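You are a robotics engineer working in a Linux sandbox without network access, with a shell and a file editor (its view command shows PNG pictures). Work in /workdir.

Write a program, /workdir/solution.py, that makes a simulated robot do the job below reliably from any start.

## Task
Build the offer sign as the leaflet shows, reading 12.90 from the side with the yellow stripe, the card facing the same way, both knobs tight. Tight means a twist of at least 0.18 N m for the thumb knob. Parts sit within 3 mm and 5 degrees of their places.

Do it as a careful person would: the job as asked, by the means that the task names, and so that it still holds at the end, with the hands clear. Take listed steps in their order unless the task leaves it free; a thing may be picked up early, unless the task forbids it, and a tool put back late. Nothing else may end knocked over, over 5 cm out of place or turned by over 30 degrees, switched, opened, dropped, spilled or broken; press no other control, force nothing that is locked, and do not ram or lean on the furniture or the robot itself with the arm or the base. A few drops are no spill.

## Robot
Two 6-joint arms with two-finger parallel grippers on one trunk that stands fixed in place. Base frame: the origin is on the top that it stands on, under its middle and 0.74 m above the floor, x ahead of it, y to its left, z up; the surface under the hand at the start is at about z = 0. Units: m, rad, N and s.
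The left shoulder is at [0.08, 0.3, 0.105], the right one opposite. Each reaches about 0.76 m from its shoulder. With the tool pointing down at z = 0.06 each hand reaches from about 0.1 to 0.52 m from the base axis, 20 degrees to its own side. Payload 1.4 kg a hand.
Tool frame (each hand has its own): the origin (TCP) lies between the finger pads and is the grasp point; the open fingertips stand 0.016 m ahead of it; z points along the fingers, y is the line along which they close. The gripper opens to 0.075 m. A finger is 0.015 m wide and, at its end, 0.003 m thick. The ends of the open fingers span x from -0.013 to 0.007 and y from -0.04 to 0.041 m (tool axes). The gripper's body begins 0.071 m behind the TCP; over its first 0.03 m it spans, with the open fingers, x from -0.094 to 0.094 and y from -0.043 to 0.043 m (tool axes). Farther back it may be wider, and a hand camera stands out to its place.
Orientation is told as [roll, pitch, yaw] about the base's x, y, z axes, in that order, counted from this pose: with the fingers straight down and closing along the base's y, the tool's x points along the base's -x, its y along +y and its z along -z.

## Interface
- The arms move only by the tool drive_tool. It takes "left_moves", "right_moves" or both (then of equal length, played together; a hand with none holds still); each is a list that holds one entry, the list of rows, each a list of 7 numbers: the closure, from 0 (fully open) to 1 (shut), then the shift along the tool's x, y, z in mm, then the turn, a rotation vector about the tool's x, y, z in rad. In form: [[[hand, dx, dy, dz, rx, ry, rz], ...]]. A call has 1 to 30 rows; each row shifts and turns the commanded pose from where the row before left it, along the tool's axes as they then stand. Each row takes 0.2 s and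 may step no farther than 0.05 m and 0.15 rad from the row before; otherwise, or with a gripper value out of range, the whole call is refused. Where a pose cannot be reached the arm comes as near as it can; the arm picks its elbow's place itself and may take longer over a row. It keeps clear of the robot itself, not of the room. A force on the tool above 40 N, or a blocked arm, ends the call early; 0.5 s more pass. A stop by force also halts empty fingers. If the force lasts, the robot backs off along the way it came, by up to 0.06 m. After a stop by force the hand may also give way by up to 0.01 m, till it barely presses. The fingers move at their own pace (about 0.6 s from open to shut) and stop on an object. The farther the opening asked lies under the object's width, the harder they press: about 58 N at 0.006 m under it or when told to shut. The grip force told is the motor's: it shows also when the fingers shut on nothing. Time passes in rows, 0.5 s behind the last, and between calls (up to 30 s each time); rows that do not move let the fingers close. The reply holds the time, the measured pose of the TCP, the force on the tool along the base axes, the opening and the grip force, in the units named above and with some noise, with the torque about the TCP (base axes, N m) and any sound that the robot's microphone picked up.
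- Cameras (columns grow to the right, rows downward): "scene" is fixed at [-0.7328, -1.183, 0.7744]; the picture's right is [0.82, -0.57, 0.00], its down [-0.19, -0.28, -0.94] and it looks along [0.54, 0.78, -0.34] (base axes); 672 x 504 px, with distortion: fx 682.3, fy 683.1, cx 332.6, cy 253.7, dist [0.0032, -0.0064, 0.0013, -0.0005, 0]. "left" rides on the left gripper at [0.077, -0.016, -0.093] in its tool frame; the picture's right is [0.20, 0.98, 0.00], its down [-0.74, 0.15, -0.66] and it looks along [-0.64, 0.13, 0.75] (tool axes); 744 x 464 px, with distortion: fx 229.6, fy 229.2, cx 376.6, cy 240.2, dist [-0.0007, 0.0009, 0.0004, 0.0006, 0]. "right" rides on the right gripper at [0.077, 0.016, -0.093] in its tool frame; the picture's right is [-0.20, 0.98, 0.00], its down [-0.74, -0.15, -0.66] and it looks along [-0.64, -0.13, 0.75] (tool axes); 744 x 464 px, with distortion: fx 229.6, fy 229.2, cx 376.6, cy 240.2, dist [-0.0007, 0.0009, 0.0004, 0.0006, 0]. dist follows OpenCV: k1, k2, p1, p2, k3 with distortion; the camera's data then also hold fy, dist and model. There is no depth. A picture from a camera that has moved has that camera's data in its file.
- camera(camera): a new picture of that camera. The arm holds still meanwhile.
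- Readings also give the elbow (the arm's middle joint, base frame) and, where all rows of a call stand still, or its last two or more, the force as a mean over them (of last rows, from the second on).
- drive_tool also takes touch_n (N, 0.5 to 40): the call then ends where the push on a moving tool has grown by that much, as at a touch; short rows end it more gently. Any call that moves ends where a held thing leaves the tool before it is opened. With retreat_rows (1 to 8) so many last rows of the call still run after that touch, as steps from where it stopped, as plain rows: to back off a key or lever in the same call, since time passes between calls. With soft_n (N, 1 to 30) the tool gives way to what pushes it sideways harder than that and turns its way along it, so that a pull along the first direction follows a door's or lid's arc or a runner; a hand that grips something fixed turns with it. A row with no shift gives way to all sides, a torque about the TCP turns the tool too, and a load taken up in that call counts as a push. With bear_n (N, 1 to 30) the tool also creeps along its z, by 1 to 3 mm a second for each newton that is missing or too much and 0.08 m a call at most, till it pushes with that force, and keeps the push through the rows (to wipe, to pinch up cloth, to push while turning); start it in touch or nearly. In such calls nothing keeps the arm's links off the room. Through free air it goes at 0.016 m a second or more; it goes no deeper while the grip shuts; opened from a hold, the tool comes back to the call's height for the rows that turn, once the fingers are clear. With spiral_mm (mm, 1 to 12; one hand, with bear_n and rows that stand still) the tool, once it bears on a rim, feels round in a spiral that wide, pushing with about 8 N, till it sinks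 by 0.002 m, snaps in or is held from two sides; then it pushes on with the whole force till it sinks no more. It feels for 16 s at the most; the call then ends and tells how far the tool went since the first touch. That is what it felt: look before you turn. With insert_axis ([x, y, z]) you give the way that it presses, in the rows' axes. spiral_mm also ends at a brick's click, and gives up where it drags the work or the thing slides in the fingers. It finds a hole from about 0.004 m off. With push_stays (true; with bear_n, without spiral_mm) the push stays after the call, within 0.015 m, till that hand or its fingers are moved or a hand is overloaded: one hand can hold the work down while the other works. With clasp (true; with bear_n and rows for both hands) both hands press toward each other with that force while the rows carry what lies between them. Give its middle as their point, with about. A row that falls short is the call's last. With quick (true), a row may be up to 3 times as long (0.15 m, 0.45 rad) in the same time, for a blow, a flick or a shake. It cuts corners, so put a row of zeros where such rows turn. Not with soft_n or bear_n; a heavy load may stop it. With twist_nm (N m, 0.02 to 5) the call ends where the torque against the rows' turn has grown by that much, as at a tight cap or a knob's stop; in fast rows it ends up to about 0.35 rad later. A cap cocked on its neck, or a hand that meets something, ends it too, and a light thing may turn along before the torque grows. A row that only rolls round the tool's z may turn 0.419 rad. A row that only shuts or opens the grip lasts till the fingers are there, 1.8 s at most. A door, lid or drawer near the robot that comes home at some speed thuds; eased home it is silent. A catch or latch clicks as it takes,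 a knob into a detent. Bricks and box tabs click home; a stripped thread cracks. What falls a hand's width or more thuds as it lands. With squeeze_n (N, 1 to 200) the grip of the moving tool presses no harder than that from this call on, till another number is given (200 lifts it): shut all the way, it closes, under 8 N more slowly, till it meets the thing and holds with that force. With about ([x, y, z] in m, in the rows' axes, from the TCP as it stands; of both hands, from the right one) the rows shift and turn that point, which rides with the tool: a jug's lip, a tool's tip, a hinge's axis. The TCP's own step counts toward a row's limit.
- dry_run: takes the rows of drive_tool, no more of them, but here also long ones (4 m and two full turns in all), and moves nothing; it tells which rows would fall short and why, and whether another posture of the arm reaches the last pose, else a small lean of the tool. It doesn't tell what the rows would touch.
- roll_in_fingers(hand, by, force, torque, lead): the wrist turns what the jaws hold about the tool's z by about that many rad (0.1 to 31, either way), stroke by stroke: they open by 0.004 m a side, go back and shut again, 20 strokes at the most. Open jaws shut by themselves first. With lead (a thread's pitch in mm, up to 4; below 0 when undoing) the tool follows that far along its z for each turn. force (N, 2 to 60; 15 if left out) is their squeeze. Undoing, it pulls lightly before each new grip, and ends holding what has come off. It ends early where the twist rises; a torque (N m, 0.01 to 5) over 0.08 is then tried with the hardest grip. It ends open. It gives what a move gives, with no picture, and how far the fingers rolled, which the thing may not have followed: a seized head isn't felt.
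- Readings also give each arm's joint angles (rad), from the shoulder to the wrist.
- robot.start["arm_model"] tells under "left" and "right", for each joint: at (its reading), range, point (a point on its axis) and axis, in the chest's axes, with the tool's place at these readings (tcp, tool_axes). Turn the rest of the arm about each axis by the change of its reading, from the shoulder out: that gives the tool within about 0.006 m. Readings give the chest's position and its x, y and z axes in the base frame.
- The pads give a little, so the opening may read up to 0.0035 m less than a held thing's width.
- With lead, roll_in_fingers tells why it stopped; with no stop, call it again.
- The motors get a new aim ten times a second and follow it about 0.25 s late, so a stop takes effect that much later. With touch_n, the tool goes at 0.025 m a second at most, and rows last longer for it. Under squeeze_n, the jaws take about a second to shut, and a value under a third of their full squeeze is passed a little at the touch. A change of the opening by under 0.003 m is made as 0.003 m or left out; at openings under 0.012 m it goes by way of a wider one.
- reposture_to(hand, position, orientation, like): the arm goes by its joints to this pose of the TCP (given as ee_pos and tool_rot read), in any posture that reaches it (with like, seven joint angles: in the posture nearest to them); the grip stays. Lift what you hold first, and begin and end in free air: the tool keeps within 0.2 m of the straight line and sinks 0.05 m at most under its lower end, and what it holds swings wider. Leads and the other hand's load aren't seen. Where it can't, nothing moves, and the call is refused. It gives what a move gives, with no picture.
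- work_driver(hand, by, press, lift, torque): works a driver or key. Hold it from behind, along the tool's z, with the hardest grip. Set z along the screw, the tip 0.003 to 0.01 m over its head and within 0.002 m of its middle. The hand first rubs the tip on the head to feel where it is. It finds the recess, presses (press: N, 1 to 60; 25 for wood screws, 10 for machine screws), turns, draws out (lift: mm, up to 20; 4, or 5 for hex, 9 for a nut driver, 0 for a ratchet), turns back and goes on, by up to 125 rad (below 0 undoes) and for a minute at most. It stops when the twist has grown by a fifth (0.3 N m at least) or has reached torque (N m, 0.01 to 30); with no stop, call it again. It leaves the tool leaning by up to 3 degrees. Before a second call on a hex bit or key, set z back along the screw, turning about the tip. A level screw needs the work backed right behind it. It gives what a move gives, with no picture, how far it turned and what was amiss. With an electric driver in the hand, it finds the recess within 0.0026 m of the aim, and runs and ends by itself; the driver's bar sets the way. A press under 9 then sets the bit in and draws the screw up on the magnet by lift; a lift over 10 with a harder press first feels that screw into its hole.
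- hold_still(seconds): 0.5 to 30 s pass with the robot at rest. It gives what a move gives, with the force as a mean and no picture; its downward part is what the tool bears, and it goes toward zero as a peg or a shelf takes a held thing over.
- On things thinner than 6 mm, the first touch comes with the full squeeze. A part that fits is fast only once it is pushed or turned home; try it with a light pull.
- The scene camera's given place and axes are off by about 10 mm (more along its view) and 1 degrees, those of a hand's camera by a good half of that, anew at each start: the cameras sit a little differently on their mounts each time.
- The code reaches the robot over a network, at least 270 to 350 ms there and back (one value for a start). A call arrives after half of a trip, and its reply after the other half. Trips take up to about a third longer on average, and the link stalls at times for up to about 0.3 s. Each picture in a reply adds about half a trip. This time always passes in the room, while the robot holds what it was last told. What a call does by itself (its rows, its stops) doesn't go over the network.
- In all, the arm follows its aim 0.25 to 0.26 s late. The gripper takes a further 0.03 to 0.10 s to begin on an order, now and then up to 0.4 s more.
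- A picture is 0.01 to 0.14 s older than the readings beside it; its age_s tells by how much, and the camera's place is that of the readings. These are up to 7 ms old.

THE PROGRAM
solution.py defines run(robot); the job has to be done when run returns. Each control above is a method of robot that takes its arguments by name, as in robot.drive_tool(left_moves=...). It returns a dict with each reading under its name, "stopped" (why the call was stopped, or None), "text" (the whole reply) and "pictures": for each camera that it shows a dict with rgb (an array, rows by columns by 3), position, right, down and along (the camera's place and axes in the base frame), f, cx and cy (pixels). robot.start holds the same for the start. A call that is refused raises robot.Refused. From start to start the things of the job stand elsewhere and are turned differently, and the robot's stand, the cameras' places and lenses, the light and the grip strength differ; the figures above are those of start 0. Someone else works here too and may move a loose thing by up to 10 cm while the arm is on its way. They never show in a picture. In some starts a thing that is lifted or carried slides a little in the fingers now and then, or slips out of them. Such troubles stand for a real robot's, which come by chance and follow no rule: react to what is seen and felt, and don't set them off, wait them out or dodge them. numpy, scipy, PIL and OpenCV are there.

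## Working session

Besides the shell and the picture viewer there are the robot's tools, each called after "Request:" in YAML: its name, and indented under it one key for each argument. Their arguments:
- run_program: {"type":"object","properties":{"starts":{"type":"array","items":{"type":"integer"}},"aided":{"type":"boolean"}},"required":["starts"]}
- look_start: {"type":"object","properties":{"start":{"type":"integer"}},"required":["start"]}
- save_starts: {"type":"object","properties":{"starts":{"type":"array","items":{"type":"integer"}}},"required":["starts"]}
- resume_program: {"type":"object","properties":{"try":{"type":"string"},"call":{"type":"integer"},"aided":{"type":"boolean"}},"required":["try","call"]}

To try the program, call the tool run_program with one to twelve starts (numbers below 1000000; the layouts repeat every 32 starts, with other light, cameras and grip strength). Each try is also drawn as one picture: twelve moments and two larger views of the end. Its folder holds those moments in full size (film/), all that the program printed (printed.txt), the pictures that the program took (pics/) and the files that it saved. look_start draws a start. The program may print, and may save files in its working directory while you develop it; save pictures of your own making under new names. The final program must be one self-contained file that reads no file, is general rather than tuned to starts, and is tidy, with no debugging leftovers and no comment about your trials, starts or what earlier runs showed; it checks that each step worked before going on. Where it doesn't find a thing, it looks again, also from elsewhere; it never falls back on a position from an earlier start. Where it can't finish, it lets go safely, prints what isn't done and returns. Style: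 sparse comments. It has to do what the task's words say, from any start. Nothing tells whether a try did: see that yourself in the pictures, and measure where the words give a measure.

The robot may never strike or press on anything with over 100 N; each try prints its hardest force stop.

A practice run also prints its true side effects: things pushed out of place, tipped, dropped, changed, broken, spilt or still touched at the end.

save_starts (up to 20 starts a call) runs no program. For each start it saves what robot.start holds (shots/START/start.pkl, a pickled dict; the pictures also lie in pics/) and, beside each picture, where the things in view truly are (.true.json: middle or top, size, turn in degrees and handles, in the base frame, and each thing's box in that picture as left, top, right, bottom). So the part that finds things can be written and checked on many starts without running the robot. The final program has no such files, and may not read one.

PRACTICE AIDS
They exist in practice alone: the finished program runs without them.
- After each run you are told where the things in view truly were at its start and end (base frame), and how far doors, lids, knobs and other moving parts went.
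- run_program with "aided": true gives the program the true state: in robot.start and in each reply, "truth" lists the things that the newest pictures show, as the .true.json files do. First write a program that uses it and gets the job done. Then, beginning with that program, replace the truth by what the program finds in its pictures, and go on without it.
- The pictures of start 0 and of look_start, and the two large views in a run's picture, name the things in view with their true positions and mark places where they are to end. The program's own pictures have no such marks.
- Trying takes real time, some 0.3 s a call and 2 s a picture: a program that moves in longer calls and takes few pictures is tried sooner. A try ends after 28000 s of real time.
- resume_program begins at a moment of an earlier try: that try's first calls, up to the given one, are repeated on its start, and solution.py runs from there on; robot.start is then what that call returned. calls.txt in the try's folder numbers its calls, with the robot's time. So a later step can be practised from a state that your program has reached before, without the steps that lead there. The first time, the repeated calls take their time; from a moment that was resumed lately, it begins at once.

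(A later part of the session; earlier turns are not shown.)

```bash
cd /workdir && cat src/k_grasp.py src/m_handle.py
```

```text
# ---------------------------------------------------------------- choosing a grasp

TIP = np.array([0, 0, 0.016])
PAD = grid(np.linspace(-0.006, 0.006, 4), [0], np.linspace(0, 0.015, 5))
OPENING, TIGHTEST = 0.012, 0.005


class Grasps:
    """Poses of the tool in a part's frame, with the width between the fingers and a cost for each."""

    def __init__(self, shape):
        found = []
        for face, (across, centre, half, tips) in enumerate(self.faces(shape)):
            spins = across @ rot(1, np.radians(np.arange(0, 360, 7.5))) @ DOWN
            turns = np.concatenate([spins, spins @ rot(2, np.pi)])
            for tip in centre + tips @ across.T:
                tools = frame(tip - turned(turns, TIP), turns)
                share = (abs((apply(tools, PAD) - centre) @ across) <= half).all(-1).mean(1)
                found += [(tools[k], 2 * half[1], 0.8 * (1 - share[k]) + 2.5 * norm(tip), 100 * face + k)
                          for k in np.flatnonzero(share > 0.4)]
        poses, widths, costs, kinds = map(np.array, zip(*found))
        boxes = [(frame(box[:3]), box[3:]) for box in shape.boxes]
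        palm = np.vstack([PALM, PALM * [1, -1, 1, 1]])
        fits = gaps_to_boxes(apply(poses, palm[:, :3]), palm[:, 3], boxes).min(1) > 0.01
        self.poses, self.widths, self.costs, self.kinds = poses[fits], widths[fits], costs[fits], kinds[fits]
        self.central = self.various(norm(apply(self.poses, TIP) - shape.boxes[0, :3]), None)

    def various(self, costs, count):
        """The cheapest grasps that differ in their direction."""
        order = np.argsort(costs)[:np.isfinite(costs).sum()]
        return order[np.sort(np.unique(self.kinds[order], return_index=True)[1])][:count]

    @staticmethod
    def faces(shape):
        """Pairs of faces to pinch: their axes (y across), centre, half size and places for the fingertips."""
        centre, half = shape.boxes[0, :3], shape.boxes[0, 3:]
        if shape is KNOB:
            for across in rot(2, np.arange(6) * np.pi / 6):
                yield across, centre, np.array([0.014, 0.014, 0.0075]), grid([0], [0], [-0.005, -0.007, 0])
        elif shape is POST:
            for across in rot(2, np.array([0, QUARTER])):
                yield across, centre, half, grid([-0.004, 0, 0.004], [0], np.arange(-0.025, 0.062, 0.017))
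        elif shape is CARD:
            yield np.eye(3), centre, half, grid(np.arange(-4, 5) * 0.017, [0], [0.017, 0.004, -0.01])
        elif shape.size[0] > 0.1:
            yield np.eye(3), centre, half, grid(np.linspace(-0.11, 0.11, 21), [0], np.array([3.2, 5, 7]) * MM - half[2])
        else:
            heights = [-0.012, -0.002, 0.007, 0.013]
            yield np.eye(3), centre, half, grid(spaced(2 * half[0], 0.009, 1), [0], heights)
            yield rot(2, QUARTER), centre, half[[1, 0, 2]], grid([-0.003, 0, 0.003], [0], heights)


@cache
def grasps_of(shape):
    return Grasps(shape)


Plan = namedtuple("Plan", "cost arm grasp width seat")
LIFT = np.array([0.028 * EZ, 0 * EZ])


class Seat:
    """Where a part is let go, in the frame of what bears it, and the offsets by which it gets there."""

    def __init__(self, bearer, local, path=LIFT, cost=0, final=True):
        self.bearer, self.local, self.path, self.cost, self.final = bearer, local, np.array(path), cost, final

    def place(self):
        return self.bearer.T @ self.local

    def poses(self):
        return self.bearer.T @ shifted(self.local, self.path)


def lifted(T):
    return np.array([shifted(T, lift) for lift in LIFT])


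class Grasper(Reader):
    """Finds grasps that serve both where a part is and where it has to go."""

    def hold_costs(self, arm, thing, path, among=slice(None)):
        """What it costs to hold a thing with each of the grasps all along a path; inf if it can't be."""
        grasps, boxes = grasps_of(thing.shape), self.obstacles([thing])
        poses, widths = (inv(thing.T)[None], arm.gap) if thing.arm else (grasps.poses[among], grasps.widths[among])
        tools = path[..., None, :, :] @ poses
        widths = np.broadcast_to(widths, tools.shape[1:-2]).ravel()
        stages = tools.reshape(len(path), -1, 4, 4)
        costs = np.where(stages[0, :, 2, 2] > 0.05, np.inf, 0)
        for stage in stages:
            left = np.flatnonzero(costs < np.inf)
            costs[left[~within_limits(arm.solve(stage[left]))]] = np.inf
        for stage, opening in [(stages[-1], OPENING)] + [(stage, 0) for stage in stages]:
            left = np.flatnonzero(costs < np.inf)
            q = arm.solve(stage[left])
            room = self.clearance(arm, q, widths[left] + opening, boxes, working=True, alone=True)
            slack = np.minimum(np.minimum(q - LOW, HIGH - q).min(1), (q[:, 2] - ELBOW_BEND - 0.15) / 2)
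            far = ramp(norm(pos(stage[left])[:, :2] - arm.home[:2]), 0.3, 0.7)
            cost = 1.5 * ramp(room, 0.02, TIGHTEST) ** 2 + ramp(slack, 0.25, 0.04) ** 2 + 0.6 * far
            costs[left] = np.where(room > TIGHTEST, np.maximum(costs[left], cost), np.inf)
        return costs.reshape(tools.shape[1:-2])

    def way_out(self, arm, thing, T, tool, gap, alone=True):
        """A tool pose clear of a thing at T, with a free straight way to it from the given one."""
        boxes = self.obstacles([thing]) + thing.boxes(T)
        along, back = tool[:3, 0], -tool[:3, 2]
        clearance = partial(self.clearance, arm, gap=gap, boxes=boxes, alone=alone)
        least = min(TIGHTEST, clearance(arm.solve(tool[None]), working=True)[0] - 0.001)
        best = None, 0.007
        for way in (unit(EZ + back), back, EZ, unit(back + along), unit(back - along), along, -along):
            poses = shifted(tool, np.arange(1, 9)[:, None] * 0.01 * way)
            q = arm.solve(poses)
            count = np.cumprod(within_limits(q, 0.02)).sum()
            count = np.cumprod(clearance(q[:count], working=True) > least).sum()
            for pose, room in zip(poses, clearance(q[:count])):
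                if room > best[1] + 0.001:
                    best = pose, room
                if room > 0.018:
                    return pose
        return best[0]

    def best_plan(self, thing, options):
        """The cheapest of (cost, arm, grasp's index, seat) whose approach and retreat are free too."""
        grasps = grasps_of(thing.shape)
        for cost, arm, k, seat in sorted(options, key=lambda option: option[0])[:60]:
            grasp, width, ends = grasps.poses[k], grasps.widths[k], np.array([thing.T, seat.poses()[-1]])
            if cost < np.inf and all(self.way_out(arm, thing, T, T @ grasp, width + OPENING) is not None for T in ends):
                q = arm.solve(ends @ grasp)
                if all(self.drive.allows(arm, each) for each in q[gap_to_feet(arm, q) < 0.03]):
                    return Plan(cost, arm, grasp, width, seat)
        return None

    def free_spots(self, thing, turns):
        """Poses in which a thing can be set down on the table, clear of all else."""
        places = grid(np.arange(0.08, 0.62, 0.035), np.arange(-0.7, 0.7, 0.035), [0])
        places = places[self.on_bench(places) & (np.minimum(*(norm(places - arm.home) for arm in self.arms)) < 0.5)]
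        rests = RNG.choice(thing.shape.resting(turns), 2500)
        poses = frame(places[RNG.integers(len(places), size=2500)], rot(2, RNG.uniform(0, 2 * np.pi, 2500))) @ rests
        room = gaps_to_boxes(apply(poses, thing.shape.rim), 0, self.obstacles([thing])).min(1)
        return poses[room > 0.022][:500]

    def onward_costs(self, thing, spots, ahead, regrasps):
        """What it costs to go on from each spot, by way of so many other spots at most; ahead tells it for each grasp."""
        grasps, onward, tables = grasps_of(thing.shape), np.full(len(spots), np.inf), []
        for arm, costs in ahead.items():
            among = np.r_[grasps.various(costs, 10), grasps.central[:None if regrasps else 0]]
            tables.append((costs[among], grasps.costs[among] + 3, self.hold_costs(arm, thing, lifted(spots), among)))
        for straight, again, holds in tables * (1 + 2 * regrasps):
            held = np.minimum(straight, again + (onward[:, None] + holds).min(0, initial=np.inf) if regrasps else np.inf)
            onward = np.minimum(onward, (held + holds).min(1, initial=np.inf))
        return onward

    def misgivings(self, arm, tools):
        """Extra cost for grasps like those that have been tried already."""
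        return sum(ramp(norm(between(tool, tools) * [8, 8, 8, 1, 1, 1]), 0.6, 0.1) for each, tool in self.tried if each is arm)

    def plan(self, thing, seats, by_table=False):
        """A plan that takes a thing to one of seats, or else one that sets it down where it is fewer grasps from them."""
        grasps = grasps_of(thing.shape)
        fetch = {arm: grasps.costs + self.misgivings(arm, thing.T @ grasps.poses)
                 + self.hold_costs(arm, thing, lifted(thing.T)) for arm in self.arms}
        bring = {arm: np.array([seat.cost + self.hold_costs(arm, thing, seat.poses()) for seat in seats])
                 for arm in self.arms}
        totals = {arm: fetch[arm] + bring[arm].min(0) for arm in self.arms}
        direct = self.best_plan(thing, [(totals[arm][k], arm, k, seats[bring[arm][:, k].argmin()])
                                        for arm in self.arms for k in np.argsort(totals[arm])[:60] if not by_table])
        ahead = {arm: grasps.costs + costs.min(0) for arm, costs in bring.items()}
        upright, floor = thing.T[2, 2] > 0.9, min(map(np.min, ahead.values()))
        if thing.shape in IN_HOLDER and upright or direct and direct.cost < floor + 1.3:
            return direct
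        if min(map(np.min, fetch.values())) == np.inf:
            return None
        usual, any_way = stances_of(thing.shape)
        for turns, regrasps in ((usual, 0), (usual if upright else np.vstack([usual, usual, any_way]), 2)):
            spots = self.free_spots(thing, turns)[:300 if regrasps else 500]
            onward = self.onward_costs(thing, spots, ahead, regrasps)
            handy = np.argsort(onward)[:np.isfinite(onward).sum()]
            for k in range(0, len(handy), 60):
                options = self.set_down_options(thing, fetch, spots[handy[k:k + 60]], 2 * onward[handy[k:k + 60]])
                plan = self.best_plan(thing, [o for o in options if not direct or o[0] + 0.5 < 2 * direct.cost])
                if plan or direct:
                    return plan or direct
        return direct

    def set_down_options(self, thing, fetch, spots, costs):
        seats, options = [Seat(self.base, inv(self.base.T) @ spot, final=False) for spot in spots], []
        for arm in self.arms:
            among = grasps_of(thing.shape).various(fetch[arm], 50)
            totals = costs[:, None] + fetch[arm][among] + self.hold_costs(arm, thing, lifted(spots), among)
            options += [(totals[i, k], arm, among[k], seats[i]) for i, k in np.argwhere(totals < np.inf)]
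        return options
# ---------------------------------------------------------------- picking up and putting down

IN_HAND = np.array([1.5, 0.3, 1.5, 10, 30, 10]) * 1e-3
SLIDING = np.array([6, 0.3, 6, 15, 130, 15]) * 1e-3
SEATED = np.array([1, 0.7, 1, 10, 5, 10]) * 1e-3
UNSEATED = np.array([2, 2, 4, 40, 25, 25]) * 1e-3
PUSHED = np.array([5, 5, 1, 40, 40, 25]) * 1e-3
PADS = frame(TIP)
WIGGLES = 0.002, 0.0035, 0.005


def foot_points(shape):
    return grid([-0.5, 0.5], [0], [-0.5]) * shape.size


class Handler(Grasper):
    """Takes parts up and brings them to their seats, guided by the cameras."""

    def __init__(self, robot):
        super().__init__(robot)
        self.built, self.trusted, self.unread = set(), set(), set()
        self.tried, self.lost = [], []

    def stand_off(self, arm, T, lift):
        """A posture that keeps the tool by about lift above T."""
        inward = unit((arm.home - pos(T)) * [1, 1, 0])
        ways = np.array([EZ, EZ + 0.5 * inward, EZ + inward, 0.6 * EZ, 0.6 * EZ + inward, 0.3 * EZ])
        q = arm.solve(shifted(T, lift * ways))
        q = q[within_limits(q)]
        q = q[self.clearance(arm, q, arm.gap, self.obstacles([arm.held]), self.load_of(arm)) > 0.015]
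        return q[0] if len(q) else arm.solve(T)

    def loose_things(self):
        return [thing for thing in self.known() if not thing.arm and thing.T[2, 3] < 0.03
                and thing not in (self.base, self.leaflet, *self.built, *self.stowed)]

    def check_table(self, arm, target):
        """Look whether the target, and the loose things about it, are still in their places."""
        loose = [thing for thing in self.loose_things()
                 if norm(pos(thing.T) - pos(target.T)) < 0.13 + thing.shape.size[0] / 2]
        picture = self.snap(arm)
        self.take_in(picture, skip=loose)
        shares = {thing: self.locate(thing, [picture], thing.scatter(ON_TABLE)) for thing in loose}
        note("check", [min(shares[thing], default=-1) for thing in sorted(loose, key=lambda t: t is not target)], target)
        for thing in loose:
            if min(shares[thing], default=1) < (0.35 if thing is target else 0.2) and thing not in self.trusted:
                raise Astray(thing)

    def approach(self, arm, thing, grasp):
        """Bring the open fingers around a thing, looking at it on the way."""
        def entry():
            T = self.way_out(arm, thing, thing.T, thing.T @ grasp, arm.gap)
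            if T is None:
                raise Trouble(f"no way in to the {thing.name}")
            return T

        self.go(arm, self.stand_off(arm, entry(), max(0.075 - apply(entry(), TIP)[2], 0.03)))
        self.check_table(arm, thing)
        self.go(arm, arm.solve(entry()))
        self.check_table(arm, thing)
        start = arm.tool()
        self.drive.line(arm, thing.T @ grasp, push=0)
        if norm(pos(arm.tool()) - pos(thing.T @ grasp)) > 0.011:
            self.drive.line(arm, start, push=0)
            raise Trouble(f"the hand does not get to the {thing.name}")

    def fetch(self, thing, plan):
        arm, drive = plan.arm, self.drive
        self.tried.append((arm, thing.T @ plan.grasp))
        self.park(self.other(arm))
        drive.grip(arm, plan.width + OPENING)
        self.approach(arm, thing, plan.grasp)
        note("at", self.look(arm)[thing], thing)
        drive.settle(arm, thing.T @ plan.grasp, TIP[None], 0.0012, tries=3)
        drive.grip(arm, 0, 30 if thing in (self.card, *self.tiles) else 200)
        note("gap", arm.gap, None)
        if not max(plan.width - 0.005, plan.width / 3) < arm.gap < plan.width + 0.003:
            drive.grip(arm, max(plan.width, arm.gap) + OPENING)
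            self.withdraw(arm, thing)
            raise Astray(thing)
        slip = between(PADS, inv(arm.tool()) @ thing.T @ plan.grasp @ PADS) * [1, 0, 1, 0, 1, 0]
        self.put(thing, nudged(PADS, slip) @ inv(plan.grasp @ PADS), IN_HAND, arm, TIP)
        arm.held, arm.held_gap = thing, arm.gap
        self.stowed = [each for each in self.stowed if each is not thing]
        drive.line(arm, shifted(arm.tool(), LIFT[0]))
        note("lifted", self.look(arm)[thing], thing)

    def watch(self, arm, seat):
        """Bring the other arm's camera to where it sees the held thing meet its seat, across this arm's view."""
        thing, watcher = arm.held, self.other(arm)
        corners = grid([-0.5, 0, 0.5], [-0.5, 0.5], [-0.5, 0, 0.5]) * (thing.shape.size + 0.004)
        points = np.vstack([apply(thing.pose(), corners), *apply(seat.poses()[[0, 1]], corners[::3] + 0.004 * EZ)])
        own_ray = unit(pos(arm.tool() @ arm.lens()) - points.mean(0))

        def merit(shown, rays, q):
            ray = rays.mean(1)
            return (3.5 * shown.mean(1) * ramp(norm(ray), 0.75, 0.2) * (0.3 + 0.7 * norm(np.cross(unit(ray), own_ray)))
                    * ramp(unit(ray)[:, 2], 1.2, 0.7) * ramp(pos(watcher.tool(q))[:, 2], 0.04, 0.16))

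        centres, radii = arm.balls(self.drive.reach(arm, seat.poses()[[0, -1]] @ inv(thing.T)), FULL_GAP)
        taboo = [(frame(centre), np.full(3, radius))
                 for balls in centres for centre, radius in zip(balls, radii) if radius > 0.015]
        q, worth = self.viewpoint(watcher, points, merit, [thing], taboo)
        note("watch", worth, None)
        if worth > 0.3:
            self.visit(watcher, q)

    def look_with_both(self, arm, thing):
        """Measure a thing that is held, or has just been let go, with both cameras. Gives the shares that they find."""
        keep(self, arm, thing)
        pictures = [self.snap(each) for each in (self.other(arm), arm)]
        pictures = [picture for picture in pictures if agreement(self.take_in(picture, skip=[thing])) > 0.45]
        if thing.arm:
            self.loosen(thing, thing.scatter(IN_HAND / 2, TIP))
        shares = self.locate(thing, pictures, thing.scatter(SLIDING, TIP) if thing.arm else thing.scatter(UNSEATED))
        note("both", shares, thing)
        return shares

    def align(self, arm, seat):
        thing = arm.held
        points = foot_points(thing.shape)
        for _ in range(4):
            self.look_with_both(arm, thing)
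            T = seat.poses()[0]
            if norm((apply(thing.pose(), points) - apply(T, points)) * [1, 1, 0.3]).max() < 0.0009:
                break
            self.drive.settle(arm, T @ inv(thing.T), apply(thing.T, points), 0.0007)

    def above(self, arm, T):
        """How far the held thing's foot is above where it would be at T."""
        points = foot_points(arm.held.shape)
        return (apply(arm.held.pose(), points) - apply(T, points))[:, 2].mean()

    def wiggle(self, arm, T, radius, depth=0.004):
        """Circle the held thing about its place, bearing down lightly, so that it drops in where it fits."""
        thing = arm.held
        level = shifted(T, (self.above(arm, T) - depth) * EZ)
        angles = np.arange(29) * np.pi / 4 + RNG.uniform(0, 2 * np.pi)
        size = np.interp(np.arange(29), [0, 20, 24, 28], [0.2, 1, 1, 0]) * radius
        moves = np.zeros((29, 6))
        moves[:, :3] = size[:, None] * rot(2, angles)[..., 0] * [0.5 if thing in self.tiles else 1, 1, 1] @ axes(T).T
        moves[:, 5] = size * np.sin(0.37 * angles) * min(1 / thing.shape.size[0], 12)
        self.drive.follow(arm, self.drive.reach(arm, nudged(level, moves) @ inv(thing.T)), push=0, rest=1)

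    def work_in(self, arm, T):
        """Wiggle the held thing down to T, in wider circles while it does not sink."""
        lowest, misses = self.above(arm, T), 0
        while self.above(arm, T) > 0.003:
            if misses == len(WIGGLES):
                raise Trouble(f"the {arm.held.name} does not go in")
            self.wiggle(arm, T, WIGGLES[misses])
            note(" wiggled", self.above(arm, T), arm.held)
            misses += 1
            if self.above(arm, T) < lowest - 0.0015:
                lowest, misses = self.above(arm, T), 0

    def lower(self, arm, seat):
        thing = arm.held
        for k in range(1, len(seat.path)):
            T = seat.poses()[k]
            self.drive.line(arm, shifted(T, -0.002 * EZ * (seat.path[k, 2] == 0)) @ inv(thing.T), 0.002, push=0)
            if seat.path[k, 0] != seat.path[k - 1, 0] and seat.path[k, 2] > 0:
                self.drive.settle(arm, T @ inv(thing.T), apply(thing.T, foot_points(thing.shape)), 0.0012, tries=3)
            note("down %.3f" % seat.path[k][2], self.above(arm, T), thing)
            self.work_in(arm, T)

    def back_out(self, arm, seat):
        """Lift the held thing straight off a seat that it is on."""
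        way = pos(seat.poses()[0]) - pos(arm.held.pose())
        if norm(way[:2]) < 0.015 and way[2] > 0.002:
            self.drive.line(arm, shifted(arm.tool(), way[2] * EZ), 0.003, push=0)

    def withdraw(self, arm, thing):
        T = self.way_out(arm, thing, thing.T, arm.tool(), arm.gap, alone=False)
        self.drive.line(arm, shifted(arm.tool(), -0.025 * arm.tool()[:3, 2]) if T is None else T)

    def release(self, arm, T, spread):
        thing, arm.held = arm.held, None
        self.put(thing, T, spread)
        self.drive.grip(arm, arm.gap + OPENING + 0.002)
        self.withdraw(arm, thing)

    def insert(self, arm, seat):
        """Put the held thing into its seat, let go, and see that it has stayed there."""
        thing = arm.held
        self.back_out(arm, seat)
        self.go(arm, self.stand_off(arm, seat.poses()[0] @ inv(thing.T), 0.025))
        self.watch(arm, seat)
        self.look_with_both(arm, thing)
        self.go(arm, self.drive.reach(arm, [seat.poses()[0] @ inv(thing.T)])[0])
        self.align(arm, seat)
        self.lower(arm, seat)
        along = apply(inv(seat.place()), pos(thing.pose())) * EX if thing in self.tiles else np.zeros(3)
        self.release(arm, seat.place() @ frame(along), SEATED)
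        for tile in self.built.intersection(self.tiles) if thing in self.tiles else ():
            self.loosen(tile, np.outer(*2 * [np.r_[0.0015 * tile.T[:3, 0], 0, 0, 0]]))
        shares = self.look_with_both(arm, thing) or [0]
        if max(shares) < 0.72 and np.mean(shares) < (0.45 if thing in self.knobs else 0.55):
            raise Astray(thing)

    def set_down(self, arm, seat):
        thing = arm.held
        self.go(arm, self.stand_off(arm, seat.poses()[0] @ inv(thing.T), 0.02))
        self.watch(arm, seat)
        self.look_with_both(arm, thing)
        self.go(arm, self.drive.reach(arm, [seat.poses()[0] @ inv(thing.T)])[0])
        self.drive.line(arm, shifted(seat.place(), -0.002 * EZ) @ inv(thing.T), 0.003, push=0)
        self.release(arm, seat.place(), ON_TABLE)
        self.check_table(arm, thing)
```

```bash
cd /workdir && cat src/n_seats.py src/p_knobs.py src/q_rake.py src/r_job.py src/z_run.py
```

```text
# ---------------------------------------------------------------- where the parts go

TILE_PLACES = dict(zip(PRICE, np.array([-63.5, -30, -3.5, 23.5, 60.5]) * MM))
FEET = {POST: 0.014, TILE_RAIL: 0.04, CARD_RAIL: 0.094, CARD: 0.105, TOP_RAIL: 0.162, KNOB: 0.179}
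FEET.update(dict.fromkeys(TILES.values(), 0.048))
SHOULDER, STUD_TOP, KNOB_HOME = 0.162, 0.184, 0.184


def place(shape, x=0, yaw=0):
    """A part's place in the frame of the base."""
    return frame((x, 0, FEET[shape] + (shape.size[2] - BASE.size[2]) / 2), rot(2, yaw))


def rises(*heights):
    return np.outer(heights, EZ)


def post_seats(base, x):
    return [Seat(base, place(POST, x, yaw), rises(0.03, 0.015, 0)) for yaw in np.arange(4) * QUARTER]


def rail_seats(base, shape, drops):
    heights = np.r_[STUD_TOP + np.array([0.007, -0.007]), SHOULDER - np.arange(0.007, 0.2, 0.025)]
    heights -= FEET[shape]
    return [Seat(base, place(shape, 0, yaw), rises(*heights[heights > drop + 0.004], drop), 25 * drop)
            for yaw in (0, np.pi) for drop in drops]


def tile_seats(rail, mark):
    """A tile comes down clear of its inner neighbour and closes up to it; the outer ones push the row together."""
    shape, x = TILES[mark], TILE_PLACES[mark]
    clear, push = 0.006 * np.sign(x) * (mark != "."), -0.0015 * np.sign(x) * (mark in "10")
    path = [(clear, 0, 0.056), (clear, 0, 0.01), (push, 0, 0.01), (push / 2, 0, 0)]
    return [Seat(rail, inv(place(TILE_RAIL)) @ place(shape, x), path)]


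def card_seats(rail):
    return [Seat(rail, inv(place(CARD_RAIL)) @ place(CARD), rises(0.014, 0))]


def knob_seats(base, x):
    return [Seat(base, place(KNOB, x, yaw), rises(0.012, 0)) for yaw in np.arange(12) * np.pi / 6]


def holder_seats(holder, shape):
    return [Seat(holder, frame(spot, rot(2, yaw)), rises(0.03, 0.015, 0)) for spot in IN_HOLDER.get(shape, ())
            for yaw in np.arange(0, 4, 1 if shape is POST else 2) * QUARTER]
# ---------------------------------------------------------------- turning the knobs

KNOB_GAP, LIGHT_GRIP, TIGHT = 0.04, 8, 0.32
SINKING = np.array([0, 0, 0.6, 0, 0, 0]) * 1e-3


class Turner(Handler):
    """Runs a knob down with a grip that slips when it seats, then twists it tight by the wrist's torque."""

    def stroke_for(self, knob):
        """The arm, its grasp and the yaws of the longest clockwise stroke about the knob."""
        boxes, yaws, strokes = self.obstacles([knob]), np.arange(0, -4 * np.pi, -0.1), []
        for arm, tilt in itertools.product(self.arms, np.arange(-0.8, 0.81, 0.1)):
            grasp = frame(0.004 * EZ, rot(1, tilt) @ DOWN) @ frame(-0.009 * EZ)
            q = arm.solve(frame(pos(knob.T), rot(2, yaws)) @ grasp)
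            free = within_limits(q, 0.08)
            free[free] = self.clearance(arm, q[free], KNOB_GAP, boxes, working=True, alone=True) > TIGHTEST
            runs = np.split(np.arange(len(yaws)), np.flatnonzero(np.diff(free)) + 1)
            strokes += [(0.1 * len(run) - abs(tilt), arm, grasp, yaws[run]) for run in runs if free[run].sum() > 6]
        if not strokes:
            raise Failure("a knob is out of reach for turning")
        return max(strokes, key=lambda stroke: stroke[0])[1:]

    def twist(self, arm, knob, step):
        """Turn on about the knob in small steps, giving the wrist's torque about the upright after each."""
        start, centre = arm.tool(), frame(pos(knob.T))
        for k in itertools.count(1):
            goals = self.drive.reach(arm, [centre @ frame(R=rot(2, -step * k)) @ inv(centre) @ start])
            self.drive.follow(arm, goals, push=1e-9)
            arm.goal = goals[-1]
            yield self.drive.reply[arm.name + "_wrist_torque"][2]

    def twists_tight(self, arm, knob, idle, room):
        """Twist the firmly held knob for as long as it resists; whether it took the torque wanted."""
        last = 0
        for k, torque in zip(range(int(room / 0.04)), self.twist(arm, knob, 0.04)):
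            note("twist", torque - idle, None)
            if min(torque - idle, last + 0.05) > TIGHT:
                return True
            if k >= 3 and torque - idle < 0.08:
                break
            last = torque - idle
        return False

    def tighten(self, knob):
        (arm, grasp, yaws), drive = self.stroke_for(knob), self.drive
        note("stroke " + arm.name, [yaws[0], yaws[-1], grasp[2, 0]], knob)
        self.park(self.other(arm))
        drive.grip(arm, KNOB_GAP)
        knob.T = frame(pos(knob.T), rot(2, yaws[0]))
        self.approach(arm, knob, grasp)
        idle, tight = np.median(list(itertools.islice(self.twist(arm, knob, 0.04), 6))[2:]), False
        note("idle", idle, None)

        def tools(angles):
            return frame(pos(knob.T), rot(2, angles)) @ grasp

        drive.line(arm, tools(yaws[0]))
        for turns in np.arange(0, 11, (yaws[0] - yaws[-1]) / 2 / np.pi):
            self.loosen(knob, knob.scatter(SINKING))
            note("turn %.1f" % turns, self.look(arm)[knob], knob)
            drive.settle(arm, tools(yaws[0]), 0.009 * EZ[None], 0.0012, tries=2)
            firm = turns > 4 or knob.T[2, 3] < KNOB_HOME + 0.001
            drive.grip(arm, 0, 200 if firm else LIGHT_GRIP)
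            if arm.gap < 0.02:
                drive.grip(arm, KNOB_GAP)
                self.withdraw(arm, knob)
                raise Astray(knob)
            tight = firm and self.twists_tight(arm, knob, idle, min(yaws[0] - yaws[-1], 0.8))
            if tight:
                break
            goals = drive.reach(arm, tools(yaws[2 * firm:]))
            drive.follow(arm, goals, np.array([drive.lead(arm, q, -3 * EZ, TIP) for q in goals]), squeeze_n=LIGHT_GRIP)
            drive.grip(arm, KNOB_GAP)
            drive.follow(arm, drive.reach(arm, tools(yaws[::-1])))
        drive.grip(arm, KNOB_GAP)
        self.withdraw(arm, knob)
        self.loosen(knob, knob.scatter(SINKING))
        note("turned", self.look(arm)[knob], knob)
        if not tight or knob.T[2, 3] > KNOB_HOME + 0.003:
            raise Trouble("the knob does not tighten")
# ---------------------------------------------------------------- drawing far things nearer

class Raker(Turner):
    """Draws a thing that lies too far away to be grasped over the table, with the shut fingers on top of it."""

    def rake_strokes(self, arm, thing, low):
        """Possible strokes: cost, arm, the tool's poses, and the things that get pushed along."""
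        fixed, boxes = self.obstacles(low), self.obstacles([thing])
        swing, pitch, roll = grid(np.arange(-0.6, 0.61, 0.15), np.arange(0.4, 1, 0.08), [-1.6, 0, 1.6]).T
        offsets = [0, -0.2, 0.2, -0.35, 0.35] if thing in self.rails else [0]
        for offset, veer, length in grid(offsets, [0, -0.3, 0.3, -0.6, 0.6], [0.05, 0.11]):
            spot = apply(thing.T, offset * thing.shape.size * EX) * [1, 1, 2]
            bearing = np.arctan2(*(spot - arm.home)[1::-1])
            pull = -length * rot(2, bearing + veer)[:, 0]
            swept = apply(shifted(thing.T, np.outer(np.linspace(0.2, 1, 9), pull)), thing.shape.rim)
            turns = rot(2, bearing + swing) @ rot(1, -pitch) @ rot(2, roll) @ DOWN
            stages = np.array([0.025 * EZ, 0 * EZ, pull / 2, pull, pull + 0.03 * EZ])[:, None]
            poses = frame(spot - 0.005 * unit(pull) + 0.002 * EZ + stages - turns @ TIP, turns)
            q = arm.solve(poses)
            room = 1.0 * (within_limits(q).all(0) & (gaps_to_boxes(swept, 0, fixed).min() > 0.015))
            for stage, around in zip(q, [boxes] * 2 + [fixed] * 3):
                left = room > 0.008
                room[left] = np.minimum(room[left], self.clearance(arm, stage[left], 0, around, working=True, alone=True))
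            pushed = [each for each in low if each is not thing and gaps_to_boxes(swept, 0, each.boxes()).min() < 0.01]
            costs = (pitch + abs(swing) / 2 + 2 * ramp(room, 0.025, 0.008) + ramp(q[1, :, 2] - ELBOW_BEND, 0.7, 0.2)
                     + 3 * norm(spot - arm.home) - 2 * abs(offset) + abs(veer) + len(pushed) - 15 * length)
            for k in np.flatnonzero(room > 0.008):
                yield costs[k], arm, poses[:, k], pushed

    def best_stroke(self, thing):
        low = [each for each in self.loose_things() if each in (thing, *self.rails, *self.knobs)]
        strokes = [stroke for arm in self.arms if thing.T[2, 3] < 0.016 for stroke in self.rake_strokes(arm, thing, low)]
        return min(strokes, key=lambda stroke: stroke[0], default=None)

    def rake(self, thing, stroke):
        """Gives the things that have been moved."""
        cost, arm, poses, pushed = stroke
        note("rake " + arm.name, [cost, poses[0, 2, 2], norm(pos(poses[3]) - pos(poses[1])), len(pushed)], thing)
        pull, poses, drive = pos(poses[3]) - pos(poses[1]), inv(thing.T) @ poses, self.drive
        self.park(self.other(arm))
        drive.grip(arm, 0, LIGHT_GRIP)
        self.go(arm, self.stand_off(arm, thing.T @ poses[0], 0.05))
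        self.check_table(arm, thing)
        self.go(arm, arm.solve(thing.T @ poses[0]))
        self.check_table(arm, thing)
        poses = thing.T @ poses
        drive.line(arm, poses[1], push=0)
        note("landed", r1(apply(inv(thing.T) @ arm.tool(), TIP)), thing)
        for T in poses[[1, 3]]:
            drive.line(arm, T, 0.003, drive.lead(arm, arm.solve(T), -4 * EZ, TIP))
            note("dragged", r1(apply(inv(thing.T) @ arm.tool(), TIP)), thing)
        drive.line(arm, shifted(arm.tool(), 0.03 * EZ), push=0)
        for each in (thing, *pushed):
            self.put(each, shifted(each.T, pull))
        return [thing, *pushed]
# ---------------------------------------------------------------- the job

class Builder(Raker):
    """Takes the leaflet's steps in their order, and sorts out what goes wrong on the way."""

    def sits(self, thing, seats):
        """Whether a thing lies in one of the seats. Tiles have play along their groove until the row is full."""
        if thing.T is None or thing.arm:
            return False
        errors = np.array([between(np.eye(4), inv(seat.place()) @ thing.T) for seat in seats])
        if thing.shape is KNOB:
            errors[:, 2], errors[:, 5] = np.maximum(errors[:, 2], 0), 0
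        if thing in self.tiles:
            errors[:, 0] *= 0.7
        return ((abs(errors[:, :3]).max(1) < 0.003) & (norm(errors[:, 3:]) < 0.08)).any()

    def relocate(self, things, guesses):
        """Find things that have been moved, missed or dropped."""
        first, was, arm = things[0], things[0].pose(), things[0].arm
        if arm:
            arm.held = None
            self.put(first, was)
            self.drive.line(arm, shifted(arm.tool(), -0.015 * arm.tool()[:3, 2]))
        self.find_again(things, guesses)
        if first.T is None:
            return
        if norm(pos(first.T) - pos(was)) < 0.006:
            self.trusted.add(first)
        if first.name[-1] in PRICE:
            self.unread.add(first)
        elif arm and first.T[2, 3] < 0.03:
            self.turn_over(first)
        note("found", None, first)

    def seat_for(self, arm, seats):
        """The seat that suits the way a thing now lies in the fingers; None if none does."""
        costs = [seat.cost + self.hold_costs(arm, arm.held, seat.poses())[0] for seat in seats]
        return seats[np.argmin(costs)] if min(costs, default=np.inf) < np.inf else None

    def put_away(self, arm):
        """Set the held thing down where it rests safely: in the holder if it came from there, else on the table."""
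        thing = arm.held
        self.park(self.other(arm))
        seat = self.seat_for(arm, [seat for seat in holder_seats(self.holder, thing.shape)
                                   if all(norm(pos(seat.place()) - pos(each.T)) > 0.02 for each in self.stowed)])
        if seat:
            self.insert(arm, seat)
            self.stowed.append(thing)
            return
        for turns in stances_of(thing.shape):
            spots = self.free_spots(thing, turns)
            costs = self.hold_costs(arm, thing, lifted(spots))[:, 0] + 3 * norm(pos(spots) - pos(thing.pose()))
            if costs.min(initial=np.inf) < np.inf:
                return self.set_down(arm, Seat(self.base, inv(self.base.T) @ spots[costs.argmin()], final=False))
        raise Failure(f"there is no place to set the {thing.name} down")

    def row_stands(self):
        """Measure the fitted tiles anew in the last two pictures; whether they are all still in their places."""
        for tile in self.built.intersection(self.tiles):
            if max(self.locate(tile, self.pictures[-2:], tile.scatter(PUSHED)), default=1) < 0.3:
                self.lost.append(tile)
            if tile in self.lost or not self.sits(tile, tile_seats(self.rails[0], tile.name[-1])):
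                self.built.remove(tile)
                return False
        return True

    def carry(self, thing, plan, seats):
        """Bring a thing that has just been lifted to its seat; if it won't go in, set it down again."""
        arm, seat = plan.arm, plan.seat
        for _ in range(4):
            try:
                return self.insert(arm, seat) if seat.final else self.set_down(arm, seat)
            except Trouble as trouble:
                note("trouble: %s" % trouble, None, thing)
                if isinstance(trouble, Astray) or not arm.held:
                    raise
            self.back_out(arm, seat)
            self.loosen(thing, thing.scatter(IN_HAND, TIP))
            self.look_with_both(arm, thing)
            if thing in self.tiles and not self.row_stands():
                self.put_away(arm)
                raise RowUpset("the tiles do not stay in their places")
            self.park(self.other(arm))
            seat = self.seat_for(arm, seats)
            if seat is None:
                break
        self.put_away(arm)

    def install(self, thing, seats, only_nearer=False):
        self.trusted, self.tried = set(), []
        self.built.discard(thing)
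        places = [seat.place() for seat in seats[:1] + holder_seats(self.holder, thing.shape)[::4]]
        for _ in range(14):
            try:
                if self.lost:
                    self.relocate(self.lost, places if self.lost[0] is thing else [])
                    self.lost = []
                if thing.T is None:
                    raise Failure(f"the {thing.name} is nowhere to be seen")
                if thing.arm:
                    self.put_away(thing.arm)
                if thing in self.unread and self.read_again(thing):
                    self.unread.remove(thing)
                if only_nearer and self.in_reach_later(thing):
                    return
                if self.sits(thing, seats):
                    if thing.shape is KNOB:
                        self.tighten(thing)
                    return self.built.add(thing)
                plan = self.plan(thing, seats, by_table=only_nearer or thing in self.unread)
                note("plan", None if plan is None else [plan.cost, plan.arm.side, plan.seat.final, plan.seat.path[-1, 2]], thing)
                if plan:
                    self.fetch(thing, plan)
                    self.carry(thing, plan, seats)
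                    self.pictures = self.pictures[-1:]
                elif stroke := self.best_stroke(thing):
                    self.lost = self.rake(thing, stroke)
                else:
                    raise OutOfReach(f"the {thing.name} is out of reach")
            except Trouble as trouble:
                note("trouble: %s" % trouble, None, thing)
                if isinstance(trouble, Astray):
                    self.lost = [trouble.thing]
        raise Failure(f"the {thing.name} could not be fitted")

    def in_reach_later(self, thing):
        """Whether a thing could still be grasped with the sign in the way."""
        poses = {part: self.base.T @ place(part.shape) for part in (self.card, *self.rails)}
        poses.update({post: self.base.T @ place(POST, x * MM) for post, x in zip(self.posts, (-SPAN, SPAN))})
        now = {part: part.T for part in poses}
        for part in poses.keys() - {thing}:
            part.T = poses[part]
        cost = min(self.hold_costs(arm, thing, lifted(thing.T)).min() for arm in self.arms)
        for part in now:
            part.T = now[part]
        return cost < np.inf

    def gather(self):
        """Bring nearer beforehand what the growing sign would put out of reach."""
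        for thing in (*self.rails, *self.knobs):
            seats = knob_seats(self.base, SPAN * MM) if thing in self.knobs else rail_seats(self.base, thing.shape, [0])
            with suppress(OutOfReach):
                self.install(thing, seats, only_nearer=True)

    def fit_rail(self, rail, drops):
        self.install(rail, rail_seats(self.base, rail.shape, drops))
        if rail.T[:3, 0] @ self.base.T[:3, 0] < 0:
            rail.T = rail.T @ frame(R=rot(2, np.pi))

    def fit_pair(self, things, seats_at):
        """Fit two like parts at the sign's two ends, each at the end that it is nearer to."""
        for thing, x in zip(sorted(things, key=lambda thing: pos(thing.T) @ self.base.T[:3, 0]), (-SPAN * MM, SPAN * MM)):
            self.install(thing, seats_at(self.base, x))

    def fit_tiles(self):
        """Fill the row from its middle, then read it once more."""
        row = {tile: tile_seats(self.rails[0], mark) for mark in ".2910" for tile in self.tiles if tile.name[-1] == mark}
        for _ in range(4):
            with suppress(RowUpset):
                for tile, seats in row.items():
                    self.install(tile, seats)
                for tile in row:
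                    self.read_again(tile)
                if all(self.sits(tile, seats) for tile, seats in row.items()):
                    return
        raise Failure("the tiles do not stay in their places")

    def find_parts(self):
        self.survey()
        missing = [thing.name for thing in self.things if thing.T is None and thing not in (self.leaflet, *self.tiles)]
        if missing:
            raise Failure("not to be seen: " + ", ".join(missing))
        self.read_tiles()

    def steps(self):
        tile_rail, card_rail, top_rail = self.rails
        return [("finding the parts", self.find_parts),
                ("drawing far parts nearer", self.gather),
                ("the posts", partial(self.fit_pair, self.posts, post_seats)),
                ("the tile rail", partial(self.fit_rail, tile_rail, (0, 0.01, 0.02, 0.035, 0.06))),
                ("the price", self.fit_tiles),
                ("the card rail", partial(self.fit_rail, card_rail, (0, 0.015))),
                ("the card", lambda: self.install(self.card, card_seats(card_rail))),
                ("the top rail", partial(self.fit_rail, top_rail, (0,))),
                ("the knobs", partial(self.fit_pair, self.knobs, knob_seats))]

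    def let_go(self, arm):
        """Lower the held thing till it touches something, and open the fingers there."""
        height = apply(arm.held.pose(), arm.held.shape.rim)[:, 2].min()
        arm.held = None
        with suppress(Trouble):
            self.drive.line(arm, shifted(arm.tool(), -height * EZ), push=0, touch_n=12)
        self.drive.grip(arm, arm.gap + OPENING)

    def clear_hand(self, arm):
        """Set down what a hand holds and take the hand away; whether that worked."""
        for attempt in range(4):
            with suppress(Failure):
                if arm.has_lost():
                    arm.held = None
                if attempt >= 2:
                    if arm.held:
                        self.let_go(arm)
                    self.drive.rise(arm)
                if arm.held:
                    self.put_away(arm)
                self.park(arm)
                return True
        return False

    def clear_hands(self):
        for arm in sorted(self.arms, key=lambda arm: arm.held is None):
            if not self.clear_hand(arm):
                print(f"Not done: taking the {arm.name} hand away")
def run(robot):
    job = Builder(robot)
    steps = job.steps()
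    try:
        while steps:
            steps[0][1]()
            steps.pop(0)
        print("The sign is built.")
    except Exception as error:
        print(f"Not done: {', '.join(name for name, _ in steps)} ({error})")
    job.clear_hands()
```

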